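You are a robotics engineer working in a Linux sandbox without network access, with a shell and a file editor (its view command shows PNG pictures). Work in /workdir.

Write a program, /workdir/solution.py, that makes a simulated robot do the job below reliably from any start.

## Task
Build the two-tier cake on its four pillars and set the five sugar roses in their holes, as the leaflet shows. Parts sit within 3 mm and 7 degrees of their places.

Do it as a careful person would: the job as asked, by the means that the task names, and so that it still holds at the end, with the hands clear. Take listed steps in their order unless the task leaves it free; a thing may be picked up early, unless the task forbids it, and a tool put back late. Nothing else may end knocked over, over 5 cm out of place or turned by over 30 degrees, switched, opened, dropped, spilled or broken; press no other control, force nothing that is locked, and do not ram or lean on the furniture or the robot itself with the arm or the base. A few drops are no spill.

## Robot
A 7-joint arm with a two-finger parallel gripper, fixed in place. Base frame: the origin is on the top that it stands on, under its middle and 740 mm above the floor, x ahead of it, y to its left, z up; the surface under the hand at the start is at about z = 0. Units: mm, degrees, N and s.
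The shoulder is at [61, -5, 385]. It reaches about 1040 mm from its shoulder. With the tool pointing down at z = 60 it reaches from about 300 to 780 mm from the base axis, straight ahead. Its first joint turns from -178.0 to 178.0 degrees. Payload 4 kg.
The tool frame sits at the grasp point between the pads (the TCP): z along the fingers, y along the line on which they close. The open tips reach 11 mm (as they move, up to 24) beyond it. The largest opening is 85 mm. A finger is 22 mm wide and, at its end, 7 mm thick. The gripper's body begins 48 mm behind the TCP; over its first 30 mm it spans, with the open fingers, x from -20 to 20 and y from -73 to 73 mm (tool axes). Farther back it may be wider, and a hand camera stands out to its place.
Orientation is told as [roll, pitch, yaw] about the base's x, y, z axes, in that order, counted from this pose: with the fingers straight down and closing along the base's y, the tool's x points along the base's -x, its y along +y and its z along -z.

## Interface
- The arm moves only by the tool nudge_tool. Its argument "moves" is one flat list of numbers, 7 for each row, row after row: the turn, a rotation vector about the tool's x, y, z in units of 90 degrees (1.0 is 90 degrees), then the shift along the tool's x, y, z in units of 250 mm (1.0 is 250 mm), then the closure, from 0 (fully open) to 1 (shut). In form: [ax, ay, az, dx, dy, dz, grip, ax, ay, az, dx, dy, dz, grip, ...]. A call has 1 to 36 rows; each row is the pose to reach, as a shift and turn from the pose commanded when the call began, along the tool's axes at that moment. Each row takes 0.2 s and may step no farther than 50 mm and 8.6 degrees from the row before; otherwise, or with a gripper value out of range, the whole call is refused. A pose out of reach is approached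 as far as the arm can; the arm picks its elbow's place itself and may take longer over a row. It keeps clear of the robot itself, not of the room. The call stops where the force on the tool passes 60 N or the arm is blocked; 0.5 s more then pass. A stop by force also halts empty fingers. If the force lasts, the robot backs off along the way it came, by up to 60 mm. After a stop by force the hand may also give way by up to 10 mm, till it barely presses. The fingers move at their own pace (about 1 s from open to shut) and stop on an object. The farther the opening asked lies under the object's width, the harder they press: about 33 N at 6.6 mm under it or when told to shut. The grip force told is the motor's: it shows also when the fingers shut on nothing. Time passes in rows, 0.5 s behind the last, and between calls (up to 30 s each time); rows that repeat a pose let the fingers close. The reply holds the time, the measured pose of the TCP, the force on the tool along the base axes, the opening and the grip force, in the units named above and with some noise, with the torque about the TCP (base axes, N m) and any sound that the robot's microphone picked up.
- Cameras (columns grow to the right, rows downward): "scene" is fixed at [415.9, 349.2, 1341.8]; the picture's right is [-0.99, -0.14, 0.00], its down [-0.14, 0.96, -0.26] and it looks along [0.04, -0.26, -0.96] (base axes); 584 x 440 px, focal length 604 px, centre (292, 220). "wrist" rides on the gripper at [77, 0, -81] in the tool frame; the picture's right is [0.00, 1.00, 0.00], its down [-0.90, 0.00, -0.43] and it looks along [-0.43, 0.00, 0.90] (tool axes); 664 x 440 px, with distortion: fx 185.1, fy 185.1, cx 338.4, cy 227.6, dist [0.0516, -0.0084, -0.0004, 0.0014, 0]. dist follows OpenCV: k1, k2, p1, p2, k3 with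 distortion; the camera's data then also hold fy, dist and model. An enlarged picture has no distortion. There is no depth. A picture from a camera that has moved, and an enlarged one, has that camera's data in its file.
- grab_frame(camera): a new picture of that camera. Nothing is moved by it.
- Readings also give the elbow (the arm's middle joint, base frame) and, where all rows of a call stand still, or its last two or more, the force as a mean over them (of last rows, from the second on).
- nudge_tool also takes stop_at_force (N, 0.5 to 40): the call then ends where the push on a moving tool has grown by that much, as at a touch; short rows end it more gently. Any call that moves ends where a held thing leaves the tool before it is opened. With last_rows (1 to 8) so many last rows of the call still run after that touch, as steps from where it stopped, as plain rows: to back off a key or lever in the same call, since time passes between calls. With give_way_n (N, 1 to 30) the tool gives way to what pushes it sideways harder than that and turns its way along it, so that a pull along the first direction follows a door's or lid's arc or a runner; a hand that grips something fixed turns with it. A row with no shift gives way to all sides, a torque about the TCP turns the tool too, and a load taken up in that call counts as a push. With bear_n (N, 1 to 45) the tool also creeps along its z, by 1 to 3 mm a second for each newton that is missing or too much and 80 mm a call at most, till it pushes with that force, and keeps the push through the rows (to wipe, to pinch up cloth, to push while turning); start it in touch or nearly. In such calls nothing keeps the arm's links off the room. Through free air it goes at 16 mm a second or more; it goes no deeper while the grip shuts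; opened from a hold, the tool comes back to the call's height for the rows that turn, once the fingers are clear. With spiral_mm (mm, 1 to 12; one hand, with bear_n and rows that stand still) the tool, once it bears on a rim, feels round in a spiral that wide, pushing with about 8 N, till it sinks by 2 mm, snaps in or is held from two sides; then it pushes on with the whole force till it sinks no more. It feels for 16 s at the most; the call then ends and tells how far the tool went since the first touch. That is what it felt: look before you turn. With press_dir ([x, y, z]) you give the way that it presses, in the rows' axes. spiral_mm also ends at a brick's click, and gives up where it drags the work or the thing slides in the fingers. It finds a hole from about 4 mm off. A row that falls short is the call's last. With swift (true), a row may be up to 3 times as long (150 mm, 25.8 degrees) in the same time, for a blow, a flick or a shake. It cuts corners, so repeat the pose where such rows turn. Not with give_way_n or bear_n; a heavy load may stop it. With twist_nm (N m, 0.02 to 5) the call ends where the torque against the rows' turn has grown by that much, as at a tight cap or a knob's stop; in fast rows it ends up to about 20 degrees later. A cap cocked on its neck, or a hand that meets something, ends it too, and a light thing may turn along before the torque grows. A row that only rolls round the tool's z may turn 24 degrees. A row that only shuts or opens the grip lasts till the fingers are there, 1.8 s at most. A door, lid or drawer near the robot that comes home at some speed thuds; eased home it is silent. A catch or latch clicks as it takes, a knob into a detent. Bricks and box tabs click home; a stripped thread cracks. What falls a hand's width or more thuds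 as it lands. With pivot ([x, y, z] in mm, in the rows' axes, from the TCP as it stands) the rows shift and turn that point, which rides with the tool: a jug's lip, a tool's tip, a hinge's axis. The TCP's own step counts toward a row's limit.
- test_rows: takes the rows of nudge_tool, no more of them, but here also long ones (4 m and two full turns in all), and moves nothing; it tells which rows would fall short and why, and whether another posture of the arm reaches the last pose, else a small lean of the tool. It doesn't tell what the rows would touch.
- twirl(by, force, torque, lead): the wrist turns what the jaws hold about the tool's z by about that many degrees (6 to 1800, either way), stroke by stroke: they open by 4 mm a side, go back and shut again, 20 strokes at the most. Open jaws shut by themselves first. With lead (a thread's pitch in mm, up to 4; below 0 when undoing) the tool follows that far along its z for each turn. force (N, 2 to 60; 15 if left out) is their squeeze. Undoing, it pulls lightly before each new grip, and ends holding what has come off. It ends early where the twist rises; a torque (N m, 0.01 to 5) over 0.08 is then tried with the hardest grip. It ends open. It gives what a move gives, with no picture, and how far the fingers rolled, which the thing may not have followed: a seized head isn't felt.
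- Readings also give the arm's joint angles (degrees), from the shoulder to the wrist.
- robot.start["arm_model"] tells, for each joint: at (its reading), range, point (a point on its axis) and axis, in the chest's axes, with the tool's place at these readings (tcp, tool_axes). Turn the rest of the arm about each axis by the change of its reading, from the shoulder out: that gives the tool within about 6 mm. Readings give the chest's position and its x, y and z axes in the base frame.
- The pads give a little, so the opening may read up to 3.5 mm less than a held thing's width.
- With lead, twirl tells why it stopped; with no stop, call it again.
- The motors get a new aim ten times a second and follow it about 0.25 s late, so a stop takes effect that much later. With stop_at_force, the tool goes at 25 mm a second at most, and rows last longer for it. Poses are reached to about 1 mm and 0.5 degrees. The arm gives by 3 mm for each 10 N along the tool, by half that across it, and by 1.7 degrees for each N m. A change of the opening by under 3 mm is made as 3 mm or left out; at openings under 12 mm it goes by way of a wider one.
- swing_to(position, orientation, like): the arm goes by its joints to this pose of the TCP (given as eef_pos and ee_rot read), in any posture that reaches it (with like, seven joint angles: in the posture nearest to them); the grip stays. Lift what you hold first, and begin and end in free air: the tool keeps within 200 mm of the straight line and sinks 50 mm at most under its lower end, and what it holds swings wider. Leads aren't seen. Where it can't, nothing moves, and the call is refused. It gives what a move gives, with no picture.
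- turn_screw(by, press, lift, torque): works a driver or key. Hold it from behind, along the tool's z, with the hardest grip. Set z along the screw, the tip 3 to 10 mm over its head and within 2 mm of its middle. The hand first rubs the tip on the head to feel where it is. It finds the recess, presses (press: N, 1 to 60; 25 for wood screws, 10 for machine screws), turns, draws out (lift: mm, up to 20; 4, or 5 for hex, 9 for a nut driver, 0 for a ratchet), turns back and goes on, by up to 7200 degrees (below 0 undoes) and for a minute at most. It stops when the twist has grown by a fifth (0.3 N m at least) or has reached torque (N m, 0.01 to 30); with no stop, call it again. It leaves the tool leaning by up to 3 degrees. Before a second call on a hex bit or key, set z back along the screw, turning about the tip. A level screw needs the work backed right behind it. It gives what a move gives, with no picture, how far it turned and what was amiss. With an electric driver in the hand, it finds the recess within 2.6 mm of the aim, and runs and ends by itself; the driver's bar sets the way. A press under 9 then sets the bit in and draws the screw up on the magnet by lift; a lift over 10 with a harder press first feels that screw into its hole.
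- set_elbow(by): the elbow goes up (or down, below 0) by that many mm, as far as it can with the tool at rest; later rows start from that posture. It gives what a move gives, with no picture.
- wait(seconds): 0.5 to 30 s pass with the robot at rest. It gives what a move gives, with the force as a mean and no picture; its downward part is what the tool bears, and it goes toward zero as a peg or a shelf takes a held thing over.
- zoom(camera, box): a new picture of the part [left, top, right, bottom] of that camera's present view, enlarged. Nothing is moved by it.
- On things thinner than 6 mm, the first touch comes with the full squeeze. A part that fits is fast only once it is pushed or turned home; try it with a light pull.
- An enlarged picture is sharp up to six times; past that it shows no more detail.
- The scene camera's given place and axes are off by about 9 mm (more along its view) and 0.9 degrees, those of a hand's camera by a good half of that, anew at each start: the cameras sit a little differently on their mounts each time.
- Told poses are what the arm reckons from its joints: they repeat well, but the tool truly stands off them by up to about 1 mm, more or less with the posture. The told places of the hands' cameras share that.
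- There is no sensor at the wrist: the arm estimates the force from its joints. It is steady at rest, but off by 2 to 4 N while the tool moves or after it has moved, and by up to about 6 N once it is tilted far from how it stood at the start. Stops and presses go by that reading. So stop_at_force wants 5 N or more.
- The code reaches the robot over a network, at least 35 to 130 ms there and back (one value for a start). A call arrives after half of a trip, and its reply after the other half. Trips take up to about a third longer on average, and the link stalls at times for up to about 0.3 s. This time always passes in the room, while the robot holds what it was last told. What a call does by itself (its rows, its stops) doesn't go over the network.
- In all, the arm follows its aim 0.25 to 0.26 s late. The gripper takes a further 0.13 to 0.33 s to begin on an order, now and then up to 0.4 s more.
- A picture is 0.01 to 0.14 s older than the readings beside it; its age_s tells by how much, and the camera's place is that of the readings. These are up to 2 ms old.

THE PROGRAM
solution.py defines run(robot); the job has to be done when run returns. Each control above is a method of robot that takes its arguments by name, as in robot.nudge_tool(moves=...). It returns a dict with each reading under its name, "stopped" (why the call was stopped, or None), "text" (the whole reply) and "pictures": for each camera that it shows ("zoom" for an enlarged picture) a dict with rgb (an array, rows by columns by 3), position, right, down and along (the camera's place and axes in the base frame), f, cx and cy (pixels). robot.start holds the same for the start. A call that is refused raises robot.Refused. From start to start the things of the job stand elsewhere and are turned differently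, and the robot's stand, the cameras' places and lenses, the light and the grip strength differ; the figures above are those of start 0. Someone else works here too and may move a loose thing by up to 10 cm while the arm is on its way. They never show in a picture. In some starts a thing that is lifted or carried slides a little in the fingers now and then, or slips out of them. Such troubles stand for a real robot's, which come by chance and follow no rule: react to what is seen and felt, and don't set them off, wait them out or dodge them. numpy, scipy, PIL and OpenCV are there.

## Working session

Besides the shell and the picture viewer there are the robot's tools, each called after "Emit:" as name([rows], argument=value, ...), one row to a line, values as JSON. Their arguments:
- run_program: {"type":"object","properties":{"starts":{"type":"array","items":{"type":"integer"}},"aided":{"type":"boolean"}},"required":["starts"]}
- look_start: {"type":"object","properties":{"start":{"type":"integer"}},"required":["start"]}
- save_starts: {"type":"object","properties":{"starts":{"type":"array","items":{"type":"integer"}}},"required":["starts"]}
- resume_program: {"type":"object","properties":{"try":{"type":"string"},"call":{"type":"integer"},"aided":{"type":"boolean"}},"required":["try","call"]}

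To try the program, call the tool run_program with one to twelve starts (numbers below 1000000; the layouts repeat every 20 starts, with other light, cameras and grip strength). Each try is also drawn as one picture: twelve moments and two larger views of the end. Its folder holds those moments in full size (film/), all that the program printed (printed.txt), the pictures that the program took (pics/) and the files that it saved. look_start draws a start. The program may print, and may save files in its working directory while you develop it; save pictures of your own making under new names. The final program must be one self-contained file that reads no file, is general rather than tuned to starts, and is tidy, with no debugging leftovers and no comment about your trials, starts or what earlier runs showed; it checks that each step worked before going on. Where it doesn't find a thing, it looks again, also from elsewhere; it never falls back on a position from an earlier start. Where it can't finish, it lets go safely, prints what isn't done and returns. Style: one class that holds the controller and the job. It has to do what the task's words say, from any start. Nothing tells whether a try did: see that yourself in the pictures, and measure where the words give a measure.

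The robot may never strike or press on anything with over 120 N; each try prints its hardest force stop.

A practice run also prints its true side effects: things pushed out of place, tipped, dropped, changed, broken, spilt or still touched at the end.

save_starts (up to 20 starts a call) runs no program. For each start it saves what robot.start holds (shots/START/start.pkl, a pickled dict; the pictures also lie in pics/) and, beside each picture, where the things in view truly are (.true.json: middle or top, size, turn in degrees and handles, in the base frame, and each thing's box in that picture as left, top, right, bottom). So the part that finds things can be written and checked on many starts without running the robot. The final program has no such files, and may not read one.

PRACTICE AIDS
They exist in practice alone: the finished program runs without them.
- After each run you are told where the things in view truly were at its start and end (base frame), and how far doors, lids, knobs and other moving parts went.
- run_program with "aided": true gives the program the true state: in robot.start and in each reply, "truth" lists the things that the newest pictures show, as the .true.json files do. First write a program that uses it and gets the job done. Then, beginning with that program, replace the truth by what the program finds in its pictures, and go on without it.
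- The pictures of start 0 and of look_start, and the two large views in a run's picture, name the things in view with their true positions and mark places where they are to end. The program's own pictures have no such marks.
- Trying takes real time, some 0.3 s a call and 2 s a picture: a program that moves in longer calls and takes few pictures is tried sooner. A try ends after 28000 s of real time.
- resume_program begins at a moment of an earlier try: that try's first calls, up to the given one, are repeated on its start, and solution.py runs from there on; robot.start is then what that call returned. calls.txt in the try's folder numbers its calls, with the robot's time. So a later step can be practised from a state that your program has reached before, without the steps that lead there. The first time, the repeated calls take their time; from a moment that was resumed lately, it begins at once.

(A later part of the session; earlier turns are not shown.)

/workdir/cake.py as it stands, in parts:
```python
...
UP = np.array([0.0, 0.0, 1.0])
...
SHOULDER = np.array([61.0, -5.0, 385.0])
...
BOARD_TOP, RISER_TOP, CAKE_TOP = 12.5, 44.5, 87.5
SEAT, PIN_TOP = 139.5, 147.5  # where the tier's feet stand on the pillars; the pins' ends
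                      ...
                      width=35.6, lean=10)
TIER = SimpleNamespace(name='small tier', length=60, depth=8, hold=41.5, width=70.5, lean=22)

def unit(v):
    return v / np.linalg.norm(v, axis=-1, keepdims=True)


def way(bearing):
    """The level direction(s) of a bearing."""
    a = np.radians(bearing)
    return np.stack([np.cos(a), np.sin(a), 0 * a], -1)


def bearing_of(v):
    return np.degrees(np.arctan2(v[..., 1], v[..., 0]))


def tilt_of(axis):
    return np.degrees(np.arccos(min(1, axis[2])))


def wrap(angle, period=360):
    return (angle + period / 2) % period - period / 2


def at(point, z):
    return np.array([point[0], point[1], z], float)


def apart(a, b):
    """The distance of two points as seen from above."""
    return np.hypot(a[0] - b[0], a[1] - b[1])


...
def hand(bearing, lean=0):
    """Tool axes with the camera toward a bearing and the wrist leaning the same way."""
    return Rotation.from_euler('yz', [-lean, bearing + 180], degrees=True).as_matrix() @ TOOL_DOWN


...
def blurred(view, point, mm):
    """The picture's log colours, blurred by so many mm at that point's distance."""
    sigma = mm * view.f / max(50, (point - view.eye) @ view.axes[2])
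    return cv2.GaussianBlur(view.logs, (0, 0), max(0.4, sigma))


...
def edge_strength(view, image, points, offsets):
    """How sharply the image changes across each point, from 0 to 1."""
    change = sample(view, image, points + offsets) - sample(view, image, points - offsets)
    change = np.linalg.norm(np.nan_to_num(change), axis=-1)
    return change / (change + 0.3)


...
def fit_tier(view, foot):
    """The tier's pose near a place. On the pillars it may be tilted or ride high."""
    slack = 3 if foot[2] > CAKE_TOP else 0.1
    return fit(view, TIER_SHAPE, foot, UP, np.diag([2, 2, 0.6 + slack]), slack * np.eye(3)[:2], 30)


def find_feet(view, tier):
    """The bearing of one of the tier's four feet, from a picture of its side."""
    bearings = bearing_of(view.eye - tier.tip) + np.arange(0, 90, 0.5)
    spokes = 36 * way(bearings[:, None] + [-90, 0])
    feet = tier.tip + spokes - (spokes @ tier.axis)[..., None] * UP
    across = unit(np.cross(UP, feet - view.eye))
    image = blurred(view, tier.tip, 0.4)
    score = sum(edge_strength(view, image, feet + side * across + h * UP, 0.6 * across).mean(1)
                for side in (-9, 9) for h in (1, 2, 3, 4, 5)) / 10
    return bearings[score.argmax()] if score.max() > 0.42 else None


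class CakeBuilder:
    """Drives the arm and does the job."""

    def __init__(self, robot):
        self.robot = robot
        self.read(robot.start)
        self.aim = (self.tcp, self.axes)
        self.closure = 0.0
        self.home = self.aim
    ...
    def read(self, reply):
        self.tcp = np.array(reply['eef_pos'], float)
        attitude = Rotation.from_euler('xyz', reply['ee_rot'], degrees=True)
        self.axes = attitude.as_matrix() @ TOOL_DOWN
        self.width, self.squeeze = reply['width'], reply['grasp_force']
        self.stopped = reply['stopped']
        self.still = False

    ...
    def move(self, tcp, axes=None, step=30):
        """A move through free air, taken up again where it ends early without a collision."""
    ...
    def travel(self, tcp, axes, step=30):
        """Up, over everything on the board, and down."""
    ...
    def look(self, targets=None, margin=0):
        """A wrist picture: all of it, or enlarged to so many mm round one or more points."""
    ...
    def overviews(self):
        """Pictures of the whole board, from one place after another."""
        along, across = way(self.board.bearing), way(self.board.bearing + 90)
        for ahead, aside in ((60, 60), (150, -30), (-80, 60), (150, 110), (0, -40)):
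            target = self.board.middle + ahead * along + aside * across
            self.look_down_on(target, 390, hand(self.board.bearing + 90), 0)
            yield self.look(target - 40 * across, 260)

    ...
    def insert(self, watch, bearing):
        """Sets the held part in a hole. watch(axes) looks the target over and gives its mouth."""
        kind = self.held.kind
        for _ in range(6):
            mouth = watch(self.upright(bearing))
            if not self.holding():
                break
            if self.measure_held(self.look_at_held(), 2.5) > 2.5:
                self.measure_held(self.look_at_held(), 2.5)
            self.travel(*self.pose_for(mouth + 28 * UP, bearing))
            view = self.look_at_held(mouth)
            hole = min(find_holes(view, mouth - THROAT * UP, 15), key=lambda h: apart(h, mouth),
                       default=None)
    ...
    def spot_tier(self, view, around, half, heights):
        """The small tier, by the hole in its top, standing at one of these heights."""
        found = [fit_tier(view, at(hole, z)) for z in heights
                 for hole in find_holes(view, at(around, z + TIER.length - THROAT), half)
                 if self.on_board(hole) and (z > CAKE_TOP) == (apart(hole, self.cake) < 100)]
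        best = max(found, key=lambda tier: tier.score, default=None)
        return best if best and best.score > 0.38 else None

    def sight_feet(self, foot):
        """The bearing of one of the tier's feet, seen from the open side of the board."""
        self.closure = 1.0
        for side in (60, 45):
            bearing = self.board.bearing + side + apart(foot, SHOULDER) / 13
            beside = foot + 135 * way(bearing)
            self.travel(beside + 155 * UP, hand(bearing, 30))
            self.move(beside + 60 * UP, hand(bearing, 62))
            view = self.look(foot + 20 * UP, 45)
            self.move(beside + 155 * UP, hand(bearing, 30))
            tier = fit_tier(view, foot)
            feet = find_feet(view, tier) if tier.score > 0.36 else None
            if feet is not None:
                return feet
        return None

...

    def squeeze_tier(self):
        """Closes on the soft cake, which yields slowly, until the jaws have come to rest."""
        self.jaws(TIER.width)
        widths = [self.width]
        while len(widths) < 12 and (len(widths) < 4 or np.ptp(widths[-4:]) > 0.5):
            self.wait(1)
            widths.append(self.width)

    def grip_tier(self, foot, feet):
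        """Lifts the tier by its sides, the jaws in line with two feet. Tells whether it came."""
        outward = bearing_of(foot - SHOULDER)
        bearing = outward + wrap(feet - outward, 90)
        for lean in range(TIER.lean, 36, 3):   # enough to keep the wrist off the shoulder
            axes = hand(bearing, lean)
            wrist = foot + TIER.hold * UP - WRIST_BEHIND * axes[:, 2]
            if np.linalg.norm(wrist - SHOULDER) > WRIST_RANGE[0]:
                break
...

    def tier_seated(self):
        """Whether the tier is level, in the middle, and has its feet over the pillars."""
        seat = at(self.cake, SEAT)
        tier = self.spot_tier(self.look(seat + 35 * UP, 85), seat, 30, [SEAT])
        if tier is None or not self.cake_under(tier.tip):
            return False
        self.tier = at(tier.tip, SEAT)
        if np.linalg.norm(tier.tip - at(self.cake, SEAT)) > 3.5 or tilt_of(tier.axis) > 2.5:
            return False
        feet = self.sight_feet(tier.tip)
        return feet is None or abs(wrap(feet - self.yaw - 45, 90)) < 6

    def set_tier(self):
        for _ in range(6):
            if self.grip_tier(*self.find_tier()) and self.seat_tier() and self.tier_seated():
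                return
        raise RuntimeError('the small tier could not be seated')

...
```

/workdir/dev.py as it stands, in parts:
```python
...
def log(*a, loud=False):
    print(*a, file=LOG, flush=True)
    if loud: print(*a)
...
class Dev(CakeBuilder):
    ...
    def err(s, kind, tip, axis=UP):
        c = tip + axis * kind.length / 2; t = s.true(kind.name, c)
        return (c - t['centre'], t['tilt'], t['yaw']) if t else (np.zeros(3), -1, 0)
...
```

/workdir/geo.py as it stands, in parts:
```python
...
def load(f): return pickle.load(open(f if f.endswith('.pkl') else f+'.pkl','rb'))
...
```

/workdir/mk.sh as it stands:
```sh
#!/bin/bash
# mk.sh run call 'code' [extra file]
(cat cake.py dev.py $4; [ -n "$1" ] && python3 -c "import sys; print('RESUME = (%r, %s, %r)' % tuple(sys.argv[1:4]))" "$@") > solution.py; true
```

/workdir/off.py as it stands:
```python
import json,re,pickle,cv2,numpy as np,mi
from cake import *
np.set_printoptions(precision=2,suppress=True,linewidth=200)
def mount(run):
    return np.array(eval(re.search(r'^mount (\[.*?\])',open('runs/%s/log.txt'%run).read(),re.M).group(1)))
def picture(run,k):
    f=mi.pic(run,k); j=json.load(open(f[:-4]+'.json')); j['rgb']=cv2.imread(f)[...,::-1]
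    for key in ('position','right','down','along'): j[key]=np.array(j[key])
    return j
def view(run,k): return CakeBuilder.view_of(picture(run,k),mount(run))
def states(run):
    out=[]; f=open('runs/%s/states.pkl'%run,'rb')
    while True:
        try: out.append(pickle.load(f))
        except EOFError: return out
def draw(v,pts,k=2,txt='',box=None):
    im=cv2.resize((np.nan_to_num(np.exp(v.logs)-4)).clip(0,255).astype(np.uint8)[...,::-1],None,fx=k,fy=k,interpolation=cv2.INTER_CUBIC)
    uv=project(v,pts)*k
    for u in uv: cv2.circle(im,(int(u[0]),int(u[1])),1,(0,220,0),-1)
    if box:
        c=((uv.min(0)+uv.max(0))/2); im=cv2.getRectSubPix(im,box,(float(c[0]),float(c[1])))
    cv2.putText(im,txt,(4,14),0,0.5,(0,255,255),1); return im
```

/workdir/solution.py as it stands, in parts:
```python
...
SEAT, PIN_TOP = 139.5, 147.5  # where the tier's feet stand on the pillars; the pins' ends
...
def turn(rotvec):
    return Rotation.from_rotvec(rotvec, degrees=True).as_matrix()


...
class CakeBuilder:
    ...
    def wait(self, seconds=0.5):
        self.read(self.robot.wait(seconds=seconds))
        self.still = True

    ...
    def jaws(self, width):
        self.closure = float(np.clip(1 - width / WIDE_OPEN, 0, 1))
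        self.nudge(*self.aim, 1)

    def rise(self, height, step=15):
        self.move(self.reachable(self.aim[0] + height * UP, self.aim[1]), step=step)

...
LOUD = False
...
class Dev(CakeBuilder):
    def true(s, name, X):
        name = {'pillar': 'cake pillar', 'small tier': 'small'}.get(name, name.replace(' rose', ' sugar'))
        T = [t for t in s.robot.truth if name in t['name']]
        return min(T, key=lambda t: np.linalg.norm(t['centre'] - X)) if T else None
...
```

```bash
cd /workdir; python3 - <<'EOF'
s=open('cake.py').read()
def rep(a,b):
    global s
    assert s.count(a)==1,(s.count(a),a)
    s=s.replace(a,b)
i=s.index('def find_feet'); j=s.index('class CakeBuilder')
s=s[:i]+'''def find_feet(view, tier, likely=None):
    """The bearing of one of the tier's four feet, from a picture of its side.

    A foot is a plain patch between two edges. Print behind the feet has edges too, so a
    likely bearing is given up only for a clearly better one.
    """
    bearings = bearing_of(view.eye - tier.tip) + np.arange(0, 90, 0.5)
    spokes = 36 * way(bearings[:, None] + [-90, 0])
    feet = tier.tip + spokes - (spokes @ tier.axis)[..., None] * UP
    across = unit(np.cross(UP, feet - view.eye))
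    image = blurred(view, tier.tip, 0.4)
    edges = np.array([[edge_strength(view, image, feet + side * across + h * UP, 0.6 * across)
                       for h in range(1, 6)] for side in range(-9, 10)]).mean(1)
    score = (edges[0] + edges[-1] - edges[2:-2].max(0)).mean(1) / 2
    if likely is not None:
        score += 0.1 * (abs(wrap(bearings - likely, 90)) < 4)
    return bearings[score.argmax()] if score.max() > 0.2 else None


'''+s[j:]
i=s.index('    def sight_feet'); j=s.index('    def squeeze_tier')
s=s[:i]+'''    def sight_tier(self, foot):
        """The tier's pose and its feet's bearing, seen from the open side of the board."""
        self.closure = 1.0
        for side in (60, 45):
            bearing = self.board.bearing + side + apart(foot, SHOULDER) / 13
            beside = foot + 135 * way(bearing)
            self.travel(beside + 155 * UP, hand(bearing, 30))
            self.move(beside + 60 * UP, hand(bearing, 62))
            view = self.look(foot + 20 * UP, 45)
            self.move(beside + 155 * UP, hand(bearing, 30))
            tier = fit_tier(view, foot)
            tier.feet = find_feet(view, tier, self.yaw + 45 if foot[2] > CAKE_TOP else None)
            if tier.score > 0.36 and tier.feet is not None:
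                return tier
        return None

    def find_tier(self):
        """The tier's place, wherever it stands, and the bearing of one of its feet."""
        for view in self.overviews():
            tier = self.spot_tier(view, self.board.middle, 330, (RISER_TOP, BOARD_TOP, SEAT))
            side = self.sight_tier(tier.tip) if tier else None
            if side:
                return tier.tip, side.feet
        raise RuntimeError('the small tier was not found standing')

'''+s[j:]
i=s.index('    def tier_seated'); j=s.index('    def set_tier')
s=s[:i]+'''    def tier_seated(self):
        """Whether the tier is in the middle, level, and has its feet down on the pillars."""
        seat = at(self.cake, SEAT)
        tier = self.spot_tier(self.look(seat + 35 * UP, 85), seat, 30, [SEAT])
        if tier is None or apart(tier.tip, seat) > 6:
            return False
        self.tier = at(tier.tip, SEAT)
        tier.feet = self.yaw + 45
        tier = self.sight_tier(tier.tip) or tier
        return (abs(tier.tip[2] - SEAT) < 3 and tilt_of(tier.axis) < 3
                and abs(wrap(tier.feet - self.yaw - 45, 90)) < 7)

'''+s[j:]
rep("width=70.5","width=68")
open('cake.py','w').write(s)
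s=open('dev.py').read()
i=s.index('    def sight_feet'); j=s.index('    def grip_tier')
s=s[:i]+'''    def sight_tier(s, foot):
        t = super().sight_tier(foot); e, tilt, yaw = s.err(TIER, foot); e = None if t is None else round(float(wrap(t.feet - yaw - 45, 90)), 1); log('feet', s.robot.n, 'pic', s.robot.pics, 'err', e, *((t.tip, '%.1f' % tilt_of(t.axis)) if t else ()), loud=e is None or abs(e) > 2.5); return t
'''+s[j:]
open('dev.py','w').write(s)
EOF
cat > e8.py <<'EOF'
from off import *
R=pickle.load(open('tmp/e7.pkl','rb'))
E=[]
for r in R:
    v=view(r['run'],r['pic']); t=r['tier']; on=t.tip[2]>100
    y=float(open('runs/%s/log.txt'%r['run']).read().split('\n')[0].split()[-1]) if 0 else float(re.search(r'^mount .*\] (\S+)$',open('runs/%s/log.txt'%r['run']).read(),re.M).group(1))
    f=find_feet(v,t,y+45 if on else None); e=np.nan if f is None else wrap(f-r['true'],90)
    g=find_feet(v,t,y+45+25) if on else f; e2=np.nan if g is None else wrap(g-r['true'],90)
    E.append((on,e,tilt_of(t.axis),e2))
    if not abs(e)<2.5 or abs(wrap(r['true']-y-45,90))>4 and on or tilt_of(t.axis)>1.5: print(r['run'],r['pic'],'%.1f rel %.1f tilt %.1f'%(e,wrap(r['true']-y-45,90),tilt_of(t.axis)),t.tip)
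E=np.array(E); print(np.percentile(E[E[:,0]>0,2],[50,90,100]),(abs(E[E[:,0]>0,3])>4).sum())
EOF
python3 e8.py
```

```text
053_start61 11 -0.3 rel 21.7 tilt 0.5 [491.84  52.9  140.58]
053_start61 14 -0.2 rel 21.7 tilt 0.6 [491.6   52.07 140.59]
057_start125 88 1.3 rel 42.5 tilt 0.2 [444.56 -48.29 138.22]
057_start125 91 1.4 rel 42.5 tilt 0.2 [444.65 -48.13 138.17]
[0.42 0.7  1.09] 1
```

```bash
cd /workdir; python3 - <<'EOF'
s=open('cake.py').read()
a='''        for _ in range(6):
            if self.grip_tier('''
assert a in s
s=s.replace(a,a.replace('6','8'))
open('cake.py','w').write(s)
EOF
./mk.sh 057_start125 232 'd.set_tier(); d.crown()'
```

```text
(no output)
```

Emit:
resume_program(try="057_start125", call=232, aided=true)

```text
start 125: the program ran to its end; ended at 392 s after 69 calls; force stops 0; side effects: none; picture: runs/063_start125/film.png
truly, at the start (base frame, mm): large iced cake middle [444.0, -46.0, 50.0], turned -178.0 degrees; cake pillar middle [601.0, 35.0, 73.0], turned -178.0 degrees; cake pillar middle [604.0, -14.0, 73.0], turned -178.0 degrees; cake pillar middle [606.0, -66.0, 73.0], turned -178.0 degrees; cake pillar middle [607.0, -115.0, 73.0], turned -178.0 degrees; pink sugar rose middle [689.0, 103.0, 39.0], turned -178.0 degrees; pink sugar rose middle [695.0, -62.0, 39.0], turned -178.0 degrees; yellow sugar rose middle [691.0, 48.0, 39.0], turned -178.0 degrees; yellow sugar rose middle [697.0, -117.0, 39.0], turned -178.0 degrees; small iced cake middle [238.0, -23.0, 74.0], turned -178.0 degrees; red sugar rose middle [693.0, -7.0, 42.0], turned -178.0 degrees; pillar holder middle [604.0, -40.0, 29.0], turned -178.0 degrees; wooden pastry board middle [443.0, -16.0, 6.0], turned -178.0 degrees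; rose holder middle [693.0, -7.0, 25.0], turned -178.0 degrees
truly, at the end (base frame, mm): large iced cake middle [445.0, -45.0, 50.0], turned -178.0 degrees; cake pillar middle [419.0, -19.0, 92.0], turned 49.0 degrees; cake pillar middle [469.0, -19.0, 92.0], turned 132.0 degrees; pink sugar rose middle [383.0, -46.0, 88.0], turned 91.0 degrees; pink sugar rose middle [507.0, -43.0, 88.0], turned 93.0 degrees; yellow sugar rose middle [443.0, 17.0, 88.0], turned -176.0 degrees; small iced cake middle [445.0, -44.0, 169.0], turned -178.0 degrees; red sugar rose middle [444.0, -45.0, 203.0], turned 137.0 degrees; wooden pastry board middle [443.0, -16.0, 6.0], turned -178.0 degrees; pillar holder middle [605.0, -41.0, 29.0], turned -178.0 degrees; beech riser middle [238.0, -22.0, 28.0], turned -178.0 degrees; tiered cake leaflet middle [341.0, -330.0, 133.0], turned -177.0 degrees; rose holder middle [693.0, -7.0, 25.0], turned -178.0 degrees
tier_seated 277 True [  0.   1. 119.] 0 0.0
t 392.2 calls 301 pics 15
```

```bash
cd /workdir; awk '/^tier 2[34]/{f=1} f' runs/063_start125/log.txt | grep -v "85.[0-9] 0.[01]" | sed -n 1,26p | cut -c1-130; ./mk.sh 057_start127 229 'd.set_tier(); d.crown()'
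```

```text
tier 242 [239.5 -21.9  45.8] [1.5 1.1 1.8] 0
spot_tier 246 pic 4 [238.8 -21.9  45.9] 0.0 0.56 (array([0.8, 1.1, 1.9]), 0, -178.0)
    247 nudge_tool 316.6 [239.0, -20.9, 125.7] 85.0 0.2 [0.3, 2.3, 0.1] 
lower 250 left 0.7 [239.  -21.3  87.6]
    251 nudge_tool 322.4 [239.4, -21.6, 88.5] 72.8 9.2 [0.8, 1.9, 2.9] 
    256 nudge_tool 330.9 [239.1, -21.8, 99.1] 69.3 4.2 [1.1, 1.7, -3.6] 
held 258 pic 5 small tier d 1.7 [15.7 -1.  39.8] [0.3 0. ] err [0.9 0.  1.2] 0 69.6
grip_tier 258 True 69.6 4.4
    259 nudge_tool 335.1 [238.6, -21.3, 208.5] 69.6 4.5 [0.4, 2.1, -3.6] 
    260 nudge_tool 339.2 [443.4, -46.2, 207.7] 69.3 4.8 [1.0, 1.4, -3.3] 
held 262 pic 6 small tier d 0.3 [15.5 -0.8 39.8] [-0.5  0.1] err [0.7 1.  1.5] 0 69.6
under 263 pic 7 True [1.1 1.5] 0.0
    264 nudge_tool 342.0 [445.2, -46.4, 198.4] 69.6 4.4 [0.8, 1.1, -2.1] 
    265 nudge_tool 344.4 [445.3, -45.5, 186.6] 69.6 6.6 [0.5, 1.1, 2.1] 
    266 nudge_tool 346.4 [445.7, -45.1, 186.9] 78.4 8.8 [0.2, 0.7, 0.4] 
spot_tier 270 pic 8 [445.1 -43.9 140.8] 0.2 0.49 (array([0.1, 0. , 1.8]), 0, -178.0)
    271 nudge_tool 353.2 [445.1, -46.1, 250.9] 19.2 0.5 [0.2, 1.3, 0.0] 
    272 nudge_tool 355.4 [443.5, 22.6, 272.7] 0.0 13.8 [-0.2, 0.4, -1.1] 
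    273 nudge_tool 358.8 [442.1, 90.6, 295.3] 0.0 13.5 [-1.0, -0.3, -0.1] 
    274 nudge_tool 360.3 [442.5, 91.2, 200.8] 0.0 14.3 [-1.5, 0.4, -0.8] 
    277 nudge_tool 363.2 [442.3, 91.1, 296.1] 0.0 13.9 [0.0, 0.7, -1.5] 
feet 277 pic 9 err 1.3 [444.8 -43.9 139.9] 0.3
tier_seated 277 True [  0.   1. 119.] 0 0.0
next 277 red rose [694.8  -6.1  20.5] {'pink rose': 0, 'yellow rose': 0, 'red rose': 0, 'pillar': 0}
    278 nudge_tool 366.0 [695.5, -7.3, 249.6] 55.6 0.0 [-0.8, 1.3, 0.3] 
    279 nudge_tool 367.8 [695.1, -6.8, 99.8] 55.6 0.0 [1.0, 0.5, 0.4] 
```

Emit:
resume_program(try="057_start127", call=229, aided=true)

```text
start 127: the program ran to its end; ended at 486 s after 140 calls; force stops 0; side effects: none; picture: runs/064_start127/film.png
truly, at the start (base frame, mm): large iced cake middle [488.0, -69.0, 50.0], turned -178.0 degrees; cake pillar middle [645.0, 12.0, 73.0], turned -178.0 degrees; cake pillar middle [648.0, -36.0, 73.0], turned -178.0 degrees; cake pillar middle [650.0, -89.0, 73.0], turned -178.0 degrees; cake pillar middle [651.0, -138.0, 73.0], turned -178.0 degrees; pink sugar rose middle [732.0, 81.0, 39.0], turned -178.0 degrees; pink sugar rose middle [739.0, -84.0, 39.0], turned -178.0 degrees; yellow sugar rose middle [735.0, 26.0, 39.0], turned -178.0 degrees; yellow sugar rose middle [741.0, -139.0, 39.0], turned -178.0 degrees; small iced cake middle [282.0, -47.0, 74.0], turned -178.0 degrees; red sugar rose middle [737.0, -29.0, 42.0], turned -178.0 degrees; tiered cake leaflet middle [514.0, -332.0, 133.0], turned -179.0 degrees
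truly, at the end (base frame, mm): large iced cake middle [488.0, -70.0, 50.0], turned -178.0 degrees; cake pillar middle [461.0, -45.0, 92.0], turned 77.0 degrees; cake pillar middle [464.0, -96.0, 92.0], turned 169.0 degrees; cake pillar middle [512.0, -44.0, 92.0], turned 136.0 degrees; pink sugar rose middle [426.0, -72.0, 88.0], turned 78.0 degrees; pink sugar rose middle [549.0, -67.0, 88.0], turned 91.0 degrees; yellow sugar rose middle [486.0, -9.0, 88.0], turned -179.0 degrees; small iced cake middle [488.0, -70.0, 169.0], turned -176.0 degrees; red sugar rose middle [487.0, -71.0, 203.0], turned 137.0 degrees; wooden pastry board middle [487.0, -39.0, 6.0], turned -178.0 degrees; pillar holder middle [650.0, -63.0, 29.0], turned -179.0 degrees; tiered cake leaflet middle [514.0, -332.0, 133.0], turned -179.0 degrees; beech riser middle [282.0, -47.0, 28.0], turned -178.0 degrees; rose holder middle [738.0, -29.0, 25.0], turned -178.0 degrees
STOP 252 323.0 [282.3, -46.4, 98.0] 72.7 1.5 [0.9, -2.6, -3.2] stopped in row 6: the held t
SLID 255 small tier [ 5.2 -0.2 10.3] tilt 0 est err [-0.2  0.3  0.4]
grip_tier 259 False 85.1 0.1
tier 270 [282.9 -44.1  43.9] [ 0.9  2.9 -0.1] 0
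tier_seated 297 False [ 19. -13. 118.] 3 36.0
tier 308 [506.8 -81.2 136.1] [-0.2  0.8 -1.9] 3
SLID 324 small tier [ 2.  -3.7  0.6] tilt 2 est err [-0.2 -0.2  0.3]
tier_seated 345 True [  0.   0. 119.] 0 2.0
t 486.2 calls 369 pics 28
```

```bash
cd /workdir; awk '/^tier 2[34]/{f=1} f' runs/064_start127/log.txt | grep -v "85.[0-9] 0.[0-3]" | grep -v " 0.0 2" | sed -n 1,42p | cut -c1-130
```

```text
tier 239 [283.6 -44.3  45.2] [1.6 2.7 1.2] 0
spot_tier 244 pic 4 [282.  -46.7  44.5] 0.1 0.59 (array([0. , 0.3, 0.5]), 0, -178.0)
lower 246 left 0.6 [281.5 -46.7  87. ]
    247 nudge_tool 314.8 [282.2, -47.1, 88.1] 72.0 8.6 [0.9, 0.0, 1.9] 
    252 nudge_tool 323.0 [282.3, -46.4, 98.0] 72.7 1.5 [0.9, -2.6, -3.2] stopped in row 6: the held thing left the tool; the comma
STOP 252 323.0 [282.3, -46.4, 98.0] 72.7 1.5 [0.9, -2.6, -3.2] stopped in row 6: the held t
    253 nudge_tool 324.4 [281.4, -46.8, 98.6] 69.7 4.2 [0.3, -2.8, -2.1] 
held 255 pic 5 small tier d 0.7 [20.4 -0.  50.2] [0.4 0.3] err [-0.2  0.3  0.4] 0 69.7
SLID 255 small tier [ 5.2 -0.2 10.3] tilt 0 est err [-0.2  0.3  0.4]
    256 nudge_tool 326.5 [281.5, -46.7, 99.5] 69.1 4.1 [0.5, -1.1, -5.4] 
lower 256 left 0.8 [281.5 -46.7  99.5]
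    257 nudge_tool 327.6 [281.5, -46.6, 100.7] 77.6 1.0 [1.0, -0.4, -2.9] 
spot_tier 265 pic 7 [282.9 -44.1  43.9] 0.0 0.52 (array([ 0.9,  2.9, -0.1]), 0, -176.0)
    266 nudge_tool 344.5 [306.1, 89.5, 198.5] 0.0 17.8 [-0.6, 0.4, 0.2] 
    267 nudge_tool 346.0 [306.1, 89.2, 104.2] 0.0 17.1 [-0.8, 0.6, 2.6] 
    270 nudge_tool 348.6 [306.6, 88.5, 199.1] 0.0 17.3 [-1.1, -0.2, -0.6] 
feet 270 pic 8 err -0.1 [281.6 -46.4  44.1] 0.2
tier 270 [282.9 -44.1  43.9] [ 0.9  2.9 -0.1] 0
spot_tier 275 pic 9 [280.9 -45.5  43.2] 0.1 0.56 (array([-1. ,  1.5, -0.8]), 0, -176.0)
lower 277 left 0.6 [280.9 -45.9  85. ]
    278 nudge_tool 360.9 [281.1, -45.7, 85.7] 72.4 11.2 [1.5, -1.6, 2.8] 
    283 nudge_tool 368.8 [281.7, -46.1, 97.7] 68.8 3.8 [-0.7, -1.6, -6.0] 
held 285 pic 10 small tier d 1.6 [16.7 -0.1 38.2] [-0.1  0.5] err [ 0.2 -0.6  0.8] 0 68.8
grip_tier 285 True 68.8 4.3
    286 nudge_tool 372.7 [280.7, -45.9, 207.5] 68.8 3.5 [0.7, -1.0, -6.2] 
    287 nudge_tool 376.9 [489.1, -68.2, 207.0] 68.8 3.5 [-2.1, -0.7, -4.4] 
held 289 pic 11 small tier d 0.6 [16.3 -0.5 38.3] [-0.2 -0. ] err [0.4 0.7 0.6] 0 68.8
under 290 pic 12 True [ 0.5 -0.7] -0.3
    291 nudge_tool 379.6 [487.2, -69.7, 197.7] 68.8 4.3 [0.8, 0.0, -4.2] 
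    292 nudge_tool 381.1 [488.0, -69.9, 185.2] 69.7 6.4 [-0.6, -1.3, 1.4] 
    293 nudge_tool 382.7 [488.3, -70.0, 185.2] 77.9 1.8 [2.4, -0.9, -0.5] 
    294 nudge_tool 383.9 [488.4, -69.8, 185.2] 84.8 0.3 [1.8, -0.4, -0.7] 
    295 nudge_tool 387.0 [487.6, -69.8, 233.4] 84.8 0.0 [1.1, -1.2, -1.5] 
spot_tier 297 pic 13 [506.  -79.  136.9] 3.9 0.49 (array([-0.4,  1.1, -1.2]), 3, -142.0)
tier_seated 297 False [ 19. -13. 118.] 3 36.0
    298 nudge_tool 389.1 [488.0, -69.5, 251.0] 84.8 0.0 [1.7, -3.3, -2.5] 
    299 nudge_tool 391.1 [516.8, -54.4, 287.6] 84.8 0.0 [-1.3, -0.7, -1.9] 
    300 nudge_tool 394.6 [545.6, -40.6, 323.9] 84.8 0.1 [-1.8, -0.3, -2.8] 
spot_tier 303 pic 15 [506.8 -81.2 136.1] 2.8 0.50 (array([-0. , -0.7, -1.9]), 3, -142.0)
    304 nudge_tool 399.9 [489.0, 52.6, 291.4] 0.0 14.4 [-0.8, -1.1, -0.5] 
feet 308 pic 16 err 0.3 [507.5 -82.9 138.2] 2.6
tier 308 [506.8 -81.2 136.1] [-0.2  0.8 -1.9] 3
```

```bash
cd /workdir; cat > exp_rel.py <<'EOF'
def releases(d, plans, watch=False):
    d.read(d.robot.start); d.aim = (d.tcp, d.axes); d.held = None; d.tallest = 210; rnd = np.random.default_rng(len(plans))
    outward = bearing_of(d.cake - SHOULDER); b0 = outward + wrap(d.yaw + 45 - outward, 90)
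    d.closure = 0.0; d.travel(at(d.cake, SEAT + 95), hand(b0, 22))
    def truth():
        d.look(at(d.cake, SEAT + 20), 150); t, c = d.true('small tier', d.cake), d.true('large', d.cake)
        if c: d.cake = at(c['centre'], CAKE_TOP); d.yaw += wrap(c['yaw'] - d.yaw, 90)
        return np.array(t['centre']) - 29.5 * UP, t['yaw'], t['tilt']
    def show(f, y, t): return '%s %d t%d' % ((f - at(d.cake, SEAT)).round().astype(int), wrap(y - d.yaw, 90), t)
    foot, yaw, tilt = truth(); res = {}
    for name, depth, seq in plans:
        if foot[2] < 130 or tilt > 15: print('fell'); break
        b = b0 + wrap(yaw + 45 - b0, 90); axes = hand(b, 22); grip = foot + 41.5 * UP
        d.move(grip + 45 * UP, axes, 10); d.move(grip, axes, 6); d.jaws(68); d.wait(1.5); d.move(grip + 22 * UP, axes, 4)
        foot, yaw, tilt = truth(); off = foot - d.tcp; b2 = b + wrap(d.yaw - yaw, 90); ax2 = hand(b2, 22); off = turn([0, 0, b2 - b]) @ off
        goal = at(d.cake, PIN_TOP) + np.r_[rnd.normal(0, 0.7, 2), 0] - off
        d.move(goal + 8 * UP, ax2, 4); d.move(goal - depth * UP, ax2, 3); o = ['%.1f' % (d.tcp[2] - goal[2])]
        if watch: o.append(show(*truth()))
        for w in seq:
            if callable(w): w(d)
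            else: d.jaws(w)
            o.append('%.1f/%.0f' % (d.width, d.squeeze))
            if watch: o.append(show(*truth()))
        d.rise(50, 6); foot, yaw, tilt = truth(); ok = np.linalg.norm(foot - at(d.cake, SEAT)) < 3 and abs(wrap(yaw - d.yaw, 90)) < 5
        res.setdefault(name, []).append(int(ok)); log(name, *o, '=>', show(foot, yaw, tilt), loud=watch or not ok)
    print(res)
EOF
cat >> mk.sh <<'EOF'
[ -n "$4" ] && sed -i 's/loud=.asked. not in x\[.stopped.\])/loud=LOUD)/' solution.py; true
EOF
./mk.sh 057_start127 229 'releases(d, [("slow",6,(71,74,77,80,83,85.2))]*2+[("cur",6,(77,85.2))]*2+[("fast",6,(85.2,))]*2, True)' exp_rel.py
```

```text
(no output)
```

Emit:
resume_program(try="057_start127", call=304, aided=true)

```text
start 127: the program ran to its end; ended at 553 s after 144 calls; force stops 0; side effects: none; picture: runs/065_start127/film.png
truly, at the start (base frame, mm): large iced cake middle [488.0, -69.0, 50.0], turned -178.0 degrees; cake pillar middle [645.0, 12.0, 73.0], turned -178.0 degrees; cake pillar middle [648.0, -36.0, 73.0], turned -178.0 degrees; cake pillar middle [650.0, -89.0, 73.0], turned -178.0 degrees; cake pillar middle [651.0, -138.0, 73.0], turned -178.0 degrees; pink sugar rose middle [732.0, 81.0, 39.0], turned -178.0 degrees; pink sugar rose middle [739.0, -84.0, 39.0], turned -178.0 degrees; yellow sugar rose middle [735.0, 26.0, 39.0], turned -178.0 degrees; yellow sugar rose middle [741.0, -139.0, 39.0], turned -178.0 degrees; small iced cake middle [282.0, -47.0, 74.0], turned -178.0 degrees; red sugar rose middle [737.0, -29.0, 42.0], turned -178.0 degrees; tiered cake leaflet middle [514.0, -332.0, 133.0], turned -179.0 degrees
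truly, at the end (base frame, mm): large iced cake middle [487.0, -70.0, 50.0], turned -177.0 degrees; cake pillar middle [460.0, -45.0, 92.0], turned 79.0 degrees; cake pillar middle [462.0, -96.0, 92.0], turned 109.0 degrees; cake pillar middle [510.0, -43.0, 92.0], turned 111.0 degrees; pink sugar rose middle [426.0, -73.0, 88.0], turned 77.0 degrees; pink sugar rose middle [548.0, -66.0, 88.0], turned 90.0 degrees; yellow sugar rose middle [483.0, -9.0, 88.0], turned -176.0 degrees; yellow sugar rose middle [491.0, -131.0, 88.0], turned 170.0 degrees; small iced cake middle [486.0, -69.0, 169.0], turned -177.0 degrees; red sugar rose middle [737.0, -29.0, 42.0], turned -178.0 degrees; wooden pastry board middle [487.0, -39.0, 6.0], turned -178.0 degrees; pillar holder middle [650.0, -62.0, 29.0], turned -179.0 degrees; beech riser middle [282.0, -47.0, 28.0], turned -178.0 degrees; tiered cake leaflet middle [514.0, -332.0, 133.0], turned -179.0 degrees; rose holder middle [737.0, -29.0, 25.0], turned -178.0 degrees
slow -5.1 [1 1 4] 1 t2 74.3/8 [2 1 2] 1 t4 73.6/6 [4 0 2] -1 t3 78.5/1 [0 1 1] -1 t1 81.2/1 [0 1 0] -1 t0 80.5/1 [0 1 0] -1 t0 83.5/0 [0 1 0] -1 t0 => [1 1 0] 0 t0
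MOVED 284 large iced cake [488.0, -67.0, 49.0] -177.0 [487.0, -70.0, 50.0] -177.0
slow -5.6 [-3 -1  5] 0 t1 71.3/1 [-2 -3  6] -3 t2 74.3/8 [0 0 1] -1 t1 85.1/0 [0 0 0] 0 t0 80.8/1 [0 0 0] 0 t0 80.5/0 [0 0 0] 0 t0 85.1/0 [0 0 0] 0 t0 => [0 0 0] 0 t0
cur -4.6 [2 0 7] 0 t0 77.6/2 [1 1 0] 0 t0 85.1/0 [0 1 0] -1 t0 => [0 1 0] -1 t0
cur -4.1 [2 1 8] 0 t0 77.6/2 [2 0 4] 0 t5 85.1/0 [-1  0  0] 0 t0 => [0 0 0] 1 t0
fast -4.7 [1 0 7] -1 t0 85.1/0 [-1  0  0] 1 t0 => [-1  0  0] 1 t0
fast -4.3 [1 0 6] -1 t0 84.8/0 [-1  2  0] 0 t0 => [-1  1  0] 0 t0
{'slow': [1, 1], 'cur': [1, 1], 'fast': [1, 1]}
t 553.0 calls 373 pics 37
```

```bash
cd /workdir; ./mk.sh 057_start127 229 'releases(d, [("cur",6,(77,85.2)),("fast",6,(85.2,)),("fast3",2,(85.2,))]*14)' exp_rel.py
```

```text
(no output)
```

Emit:
resume_program(try="057_start127", call=304, aided=true)

```text
start 127: the program ran to its end; ended at 703 s after 232 calls; force stops 0; side effects: none; picture: runs/066_start127/film.png
truly, at the start (base frame, mm): large iced cake middle [488.0, -69.0, 50.0], turned -178.0 degrees; cake pillar middle [645.0, 12.0, 73.0], turned -178.0 degrees; cake pillar middle [648.0, -36.0, 73.0], turned -178.0 degrees; cake pillar middle [650.0, -89.0, 73.0], turned -178.0 degrees; cake pillar middle [651.0, -138.0, 73.0], turned -178.0 degrees; pink sugar rose middle [732.0, 81.0, 39.0], turned -178.0 degrees; pink sugar rose middle [739.0, -84.0, 39.0], turned -178.0 degrees; yellow sugar rose middle [735.0, 26.0, 39.0], turned -178.0 degrees; yellow sugar rose middle [741.0, -139.0, 39.0], turned -178.0 degrees; small iced cake middle [282.0, -47.0, 74.0], turned -178.0 degrees; red sugar rose middle [737.0, -29.0, 42.0], turned -178.0 degrees; tiered cake leaflet middle [514.0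, -332.0, 133.0], turned -179.0 degrees
truly, at the end (base frame, mm): large iced cake middle [489.0, -66.0, 50.0], turned -176.0 degrees; cake pillar middle [462.0, -43.0, 92.0], turned 140.0 degrees; cake pillar middle [465.0, -93.0, 92.0], turned 139.0 degrees; cake pillar middle [513.0, -39.0, 92.0], turned 152.0 degrees; cake pillar middle [516.0, -90.0, 92.0], turned 20.0 degrees; pink sugar rose middle [428.0, -70.0, 88.0], turned 76.0 degrees; pink sugar rose middle [550.0, -61.0, 88.0], turned 99.0 degrees; yellow sugar rose middle [485.0, -5.0, 88.0], turned -177.0 degrees; yellow sugar rose middle [493.0, -127.0, 88.0], turned -179.0 degrees; small iced cake middle [266.0, 136.0, 39.0], turned -72.0 degrees; red sugar rose middle [737.0, -29.0, 42.0], turned -178.0 degrees; wooden pastry board middle [487.0, -39.0, 6.0], turned -178.0 degrees; pillar holder middle [650.0, -62.0, 29.0], turned -179.0 degrees; tiered cake leaflet middle [514.0, -332.0, 133.0], turned -179.0 degrees; beech riser middle [282.0, -47.0, 28.0], turned -178.0 degrees; rose holder middle [737.0, -29.0, 25.0], turned -178.0 degrees
fast -3.2 85.1/0 => [4 3 4] -3 t6
fast3 -0.9 85.1/0 => [-14  15  -1] -28 t3
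fast -3.8 85.1/0 => [6 3 4] 0 t6
cur -5.9 77.6/0 85.1/0 => [-223  202 -130] 14 t167
fell
{'cur': [1, 1, 1, 1, 1, 0], 'fast': [0, 1, 1, 1, 0], 'fast3': [1, 0, 1, 1, 1]}
t 703.2 calls 461 pics 33
```

```bash
cd /workdir; cat > exp_rel.py <<'EOF'
def releases(d, plans, watch=False, seed=0, sigma=0.8):
    d.read(d.robot.start); d.aim = (d.tcp, d.axes); d.held = None; d.tallest = 210; rnd = np.random.default_rng(seed)
    outward = bearing_of(d.cake - SHOULDER)
    d.closure = 0.0; d.travel(at(d.cake, SEAT + 95), hand(outward, 22))
    def truth():
        d.look(at(d.cake, SEAT + 20), 150); t, c = d.true('small tier', d.cake), d.true('large', d.cake)
        if c: d.cake = at(c['centre'], CAKE_TOP); d.yaw += wrap(c['yaw'] - d.yaw, 90)
        return np.array(t['centre']) - 29.5 * UP, t['yaw'], t['tilt']
    def show(f, y, t): return '%s %d t%d' % (((f - at(d.cake, SEAT)) @ hand(b)  * [1, 1, -1]).round().astype(int), wrap(y - d.yaw, 90), t)
    foot, yaw, tilt = truth(); res = {}
    for plan in plans:
        angle, W, depth, seq = plan
        if foot[2] < 130 or tilt > 15: print('fell'); break
        b = outward + wrap(yaw + 45 + angle - outward, 90); axes = hand(b, 22); grip = foot + 41.5 * UP
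        d.move(grip + 45 * UP, axes, 10); d.move(grip, axes, 6); d.jaws(W); d.wait(1.5); d.move(grip + 22 * UP, axes, 4)
        foot, yaw, tilt = truth(); off = foot - d.tcp; b2 = b + wrap(d.yaw - yaw, 90); ax2 = hand(b2, 22); off = turn([0, 0, b2 - b]) @ off
        if foot[2] < 152 or tilt > 2: log(plan, 'poor grip', show(foot, yaw, tilt), loud=True)
        goal = at(d.cake, PIN_TOP) + np.r_[rnd.normal(0, sigma, 2), 0] - off
        d.move(goal + 8 * UP, ax2, 4); d.move(goal - depth * UP, ax2, 3); o = ['%.1f' % (d.tcp[2] - goal[2]), show(*truth())]
        for w in seq:
            if callable(w): w(d)
            else: d.jaws(w)
            o.append('%.1f/%.0f' % (d.width, d.squeeze))
            if watch: o.append(show(*truth()))
        d.rise(50, 6); foot, yaw, tilt = truth(); ok = np.linalg.norm(foot - at(d.cake, SEAT)) < 3 and abs(wrap(yaw - d.yaw, 90)) < 5
        res.setdefault(plan, []).append(o[1].split(']')[0].split()[-1] if ok else 'X'); log(plan, *o, '=>', show(foot, yaw, tilt), loud=watch or not ok)
    for k, v in res.items(): print(k, ' '.join(v))
EOF
./mk.sh 057_start127 229 'releases(d, [(45,68,6,(77,85.2)),(45,68,9,(85.2,))]*12)' exp_rel.py
```

```text
(no output)
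```

Emit:
resume_program(try="057_start127", call=304, aided=true)

```text
start 127: the program ran to its end; ended at 523 s after 100 calls; force stops 0; side effects: none; picture: runs/067_start127/film.png
truly, at the start (base frame, mm): large iced cake middle [488.0, -69.0, 50.0], turned -178.0 degrees; cake pillar middle [645.0, 12.0, 73.0], turned -178.0 degrees; cake pillar middle [648.0, -36.0, 73.0], turned -178.0 degrees; cake pillar middle [650.0, -89.0, 73.0], turned -178.0 degrees; cake pillar middle [651.0, -138.0, 73.0], turned -178.0 degrees; pink sugar rose middle [732.0, 81.0, 39.0], turned -178.0 degrees; pink sugar rose middle [739.0, -84.0, 39.0], turned -178.0 degrees; yellow sugar rose middle [735.0, 26.0, 39.0], turned -178.0 degrees; yellow sugar rose middle [741.0, -139.0, 39.0], turned -178.0 degrees; small iced cake middle [282.0, -47.0, 74.0], turned -178.0 degrees; red sugar rose middle [737.0, -29.0, 42.0], turned -178.0 degrees; tiered cake leaflet middle [514.0, -332.0, 133.0], turned -179.0 degrees
truly, at the end (base frame, mm): large iced cake middle [489.0, -71.0, 50.0], turned -176.0 degrees; cake pillar middle [462.0, -48.0, 92.0], turned 19.0 degrees; cake pillar middle [465.0, -98.0, 92.0], turned 64.0 degrees; cake pillar middle [513.0, -44.0, 92.0], turned 168.0 degrees; cake pillar middle [516.0, -95.0, 92.0], turned -12.0 degrees; pink sugar rose middle [428.0, -76.0, 88.0], turned 88.0 degrees; pink sugar rose middle [550.0, -66.0, 88.0], turned 95.0 degrees; yellow sugar rose middle [484.0, -10.0, 88.0], turned -174.0 degrees; yellow sugar rose middle [493.0, -132.0, 88.0], turned -175.0 degrees; small iced cake middle [299.0, -134.0, 42.0], turned 89.0 degrees; red sugar rose middle [737.0, -29.0, 42.0],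 turned -178.0 degrees; wooden pastry board middle [487.0, -39.0, 6.0], turned -178.0 degrees; pillar holder middle [650.0, -63.0, 29.0], turned -179.0 degrees; beech riser middle [282.0, -47.0, 28.0], turned -178.0 degrees; tiered cake leaflet middle [514.0, -332.0, 133.0], turned -179.0 degrees; rose holder middle [737.0, -29.0, 25.0], turned -178.0 degrees
(45, 68, 6, (77, 85.2)) poor grip [ 0  0 19] 2 t4
(45, 68, 9, (85.2,)) poor grip [-3  0 20] -1 t7
(45, 68, 9, (85.2,)) -9.8 [ 2 -2  8] -1 t0 84.8/0 => [-196   43 -127] -5 t180
fell
(45, 68, 6, (77, 85.2)) 5 7 6
(45, 68, 9, (85.2,)) 8 8 X
t 523.2 calls 329 pics 19
```

```bash
cd /workdir; sed -i 's/loud=watch or not ok/loud=not ok/' exp_rel.py; ./mk.sh 057_start127 229 'releases(d, [(0,68,6,(77,85.2)),(0,68,6,(85.2,))]*12, True, 1)' exp_rel.py
```

```text
(no output)
```

Emit:
resume_program(try="057_start127", call=304, aided=true)

```text
start 127: the program ran to its end; ended at 427 s after 24 calls; force stops 0; side effects: none; picture: runs/068_start127/film.png
truly, at the start (base frame, mm): large iced cake middle [488.0, -69.0, 50.0], turned -178.0 degrees; cake pillar middle [645.0, 12.0, 73.0], turned -178.0 degrees; cake pillar middle [648.0, -36.0, 73.0], turned -178.0 degrees; cake pillar middle [650.0, -89.0, 73.0], turned -178.0 degrees; cake pillar middle [651.0, -138.0, 73.0], turned -178.0 degrees; pink sugar rose middle [732.0, 81.0, 39.0], turned -178.0 degrees; pink sugar rose middle [739.0, -84.0, 39.0], turned -178.0 degrees; yellow sugar rose middle [735.0, 26.0, 39.0], turned -178.0 degrees; yellow sugar rose middle [741.0, -139.0, 39.0], turned -178.0 degrees; small iced cake middle [282.0, -47.0, 74.0], turned -178.0 degrees; red sugar rose middle [737.0, -29.0, 42.0],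 turned -178.0 degrees; tiered cake leaflet middle [514.0, -332.0, 133.0], turned -179.0 degrees
truly, at the end (base frame, mm): large iced cake middle [488.0, -68.0, 50.0], turned -178.0 degrees; cake pillar middle [461.0, -43.0, 92.0], turned 47.0 degrees; cake pillar middle [464.0, -94.0, 92.0], turned 137.0 degrees; cake pillar middle [512.0, -41.0, 92.0], turned 137.0 degrees; cake pillar middle [514.0, -92.0, 92.0], turned -12.0 degrees; pink sugar rose middle [427.0, -71.0, 88.0], turned 78.0 degrees; pink sugar rose middle [549.0, -65.0, 88.0], turned 92.0 degrees; yellow sugar rose middle [486.0, -6.0, 88.0], turned -179.0 degrees; yellow sugar rose middle [490.0, -129.0, 88.0], turned 170.0 degrees; small iced cake middle [631.0, -220.0, 38.0], turned -144.0 degrees; red sugar rose middle [737.0, -29.0, 42.0], turned -178.0 degrees; wooden pastry board middle [487.0, -39.0, 6.0], turned -178.0 degrees; pillar holder middle [650.0, -62.0, 29.0], turned -179.0 degrees; beech riser middle [282.0, -47.0, 28.0], turned -178.0 degrees; tiered cake leaflet middle [512.0, -363.0, 133.0], turned 175.0 degrees; rose holder middle [737.0, -29.0, 25.0], turned -178.0 degrees
(0, 68, 6, (77, 85.2)) poor grip [-1  1 19] 1 t5
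(0, 68, 6, (77, 85.2)) -4.4 [ 1 -1  5] 0 t1 77.2/0 [ 208   14 -131] 34 t168 85.1/0 [ 208   14 -131] 34 t168 => [ 208   14 -131] 34 t168
fell
(0, 68, 6, (77, 85.2)) X
t 427.1 calls 253 pics 6
```

```bash
cd /workdir; grep '=>' runs/068_start127/log.txt | cut -c8-
```

```text
 6, (77, 85.2)) -4.4 [ 1 -1  5] 0 t1 77.2/0 [ 208   14 -131] 34 t168 85.1/0 [ 208   14 -131] 34 t168 => [ 208   14 -131] 34 t168
```

```bash
cd /workdir; ./mk.sh 057_start127 229 'releases(d, [(0,68,-2,(85.2,)),(0,68,-2,(77,85.2))]*12, True, 1)' exp_rel.py
```

```text
(no output)
```

Emit:
resume_program(try="057_start127", call=304, aided=true)

```text
start 127: the program ran to its end; ended at 697 s after 281 calls; force stops 0; side effects: none; picture: runs/069_start127/film.png
truly, at the start (base frame, mm): large iced cake middle [488.0, -69.0, 50.0], turned -178.0 degrees; cake pillar middle [645.0, 12.0, 73.0], turned -178.0 degrees; cake pillar middle [648.0, -36.0, 73.0], turned -178.0 degrees; cake pillar middle [650.0, -89.0, 73.0], turned -178.0 degrees; cake pillar middle [651.0, -138.0, 73.0], turned -178.0 degrees; pink sugar rose middle [732.0, 81.0, 39.0], turned -178.0 degrees; pink sugar rose middle [739.0, -84.0, 39.0], turned -178.0 degrees; yellow sugar rose middle [735.0, 26.0, 39.0], turned -178.0 degrees; yellow sugar rose middle [741.0, -139.0, 39.0], turned -178.0 degrees; small iced cake middle [282.0, -47.0, 74.0], turned -178.0 degrees; red sugar rose middle [737.0, -29.0, 42.0], turned -178.0 degrees; tiered cake leaflet middle [514.0, -332.0, 133.0], turned -179.0 degrees
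truly, at the end (base frame, mm): large iced cake middle [489.0, -66.0, 50.0], turned -176.0 degrees; cake pillar middle [461.0, -43.0, 92.0], turned 140.0 degrees; cake pillar middle [465.0, -93.0, 92.0], turned 110.0 degrees; cake pillar middle [512.0, -39.0, 92.0], turned -170.0 degrees; cake pillar middle [516.0, -89.0, 92.0], turned 139.0 degrees; pink sugar rose middle [427.0, -71.0, 88.0], turned 79.0 degrees; pink sugar rose middle [550.0, -62.0, 88.0], turned 95.0 degrees; yellow sugar rose middle [484.0, -5.0, 88.0], turned -176.0 degrees; yellow sugar rose middle [493.0, -127.0, 88.0], turned 164.0 degrees; small iced cake middle [618.0, -222.0, 38.0], turned -154.0 degrees; red sugar rose middle [737.0, -29.0, 42.0], turned -178.0 degrees; wooden pastry board middle [487.0, -39.0, 6.0], turned -178.0 degrees; pillar holder middle [650.0, -62.0, 29.0], turned -179.0 degrees; beech riser middle [282.0, -47.0, 28.0], turned -178.0 degrees; rose holder middle [737.0, -29.0, 25.0], turned -178.0 degrees; tiered cake leaflet middle [508.0, -368.0, 133.0], turned 176.0 degrees
(0, 68, -2, (85.2,)) 1.5 [-1 -1 10] 0 t2 85.1/0 [10 -1  4] 12 t8 => [9 0 4] 12 t8
(0, 68, -2, (77, 85.2)) poor grip [ 8  1 19] 14 t4
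(0, 68, -2, (85.2,)) poor grip [ 8 -2  6] -4 t6
(0, 68, -2, (77, 85.2)) poor grip [-1  1 17] 0 t4
(0, 68, -2, (85.2,)) poor grip [ 0  1 18] 0 t3
(0, 68, -2, (77, 85.2)) poor grip [-1  0 19] 0 t6
(0, 68, -2, (77, 85.2)) poor grip [-1  1 19] -1 t4
(0, 68, -2, (85.2,)) poor grip [-2 -1 19] -1 t4
(0, 68, -2, (77, 85.2)) poor grip [-1  1 19] -1 t4
(0, 68, -2, (77, 85.2)) poor grip [-1  1 16] 3 t5
(0, 68, -2, (77, 85.2)) 2.0 [ 0 -1 11] 0 t5 77.9/1 [-6 -3  1] -8 t3 85.1/0 [-4 -4  0] -8 t0 => [-4 -4  0] -8 t0
(0, 68, -2, (85.2,)) 1.7 [ 0  3 11] 0 t2 85.1/0 [5 4 0] -9 t1 => [5 4 0] -9 t1
(0, 68, -2, (85.2,)) 2.1 [ 0  0 10] 0 t1 85.1/0 [ 201   26 -131] 22 t168 => [ 201   26 -131] 22 t168
fell
(0, 68, -2, (85.2,)) X 10 10 9 9 10 X X
(0, 68, -2, (77, 85.2)) 10 9 10 10 10 X 10
t 697.1 calls 510 pics 68
```

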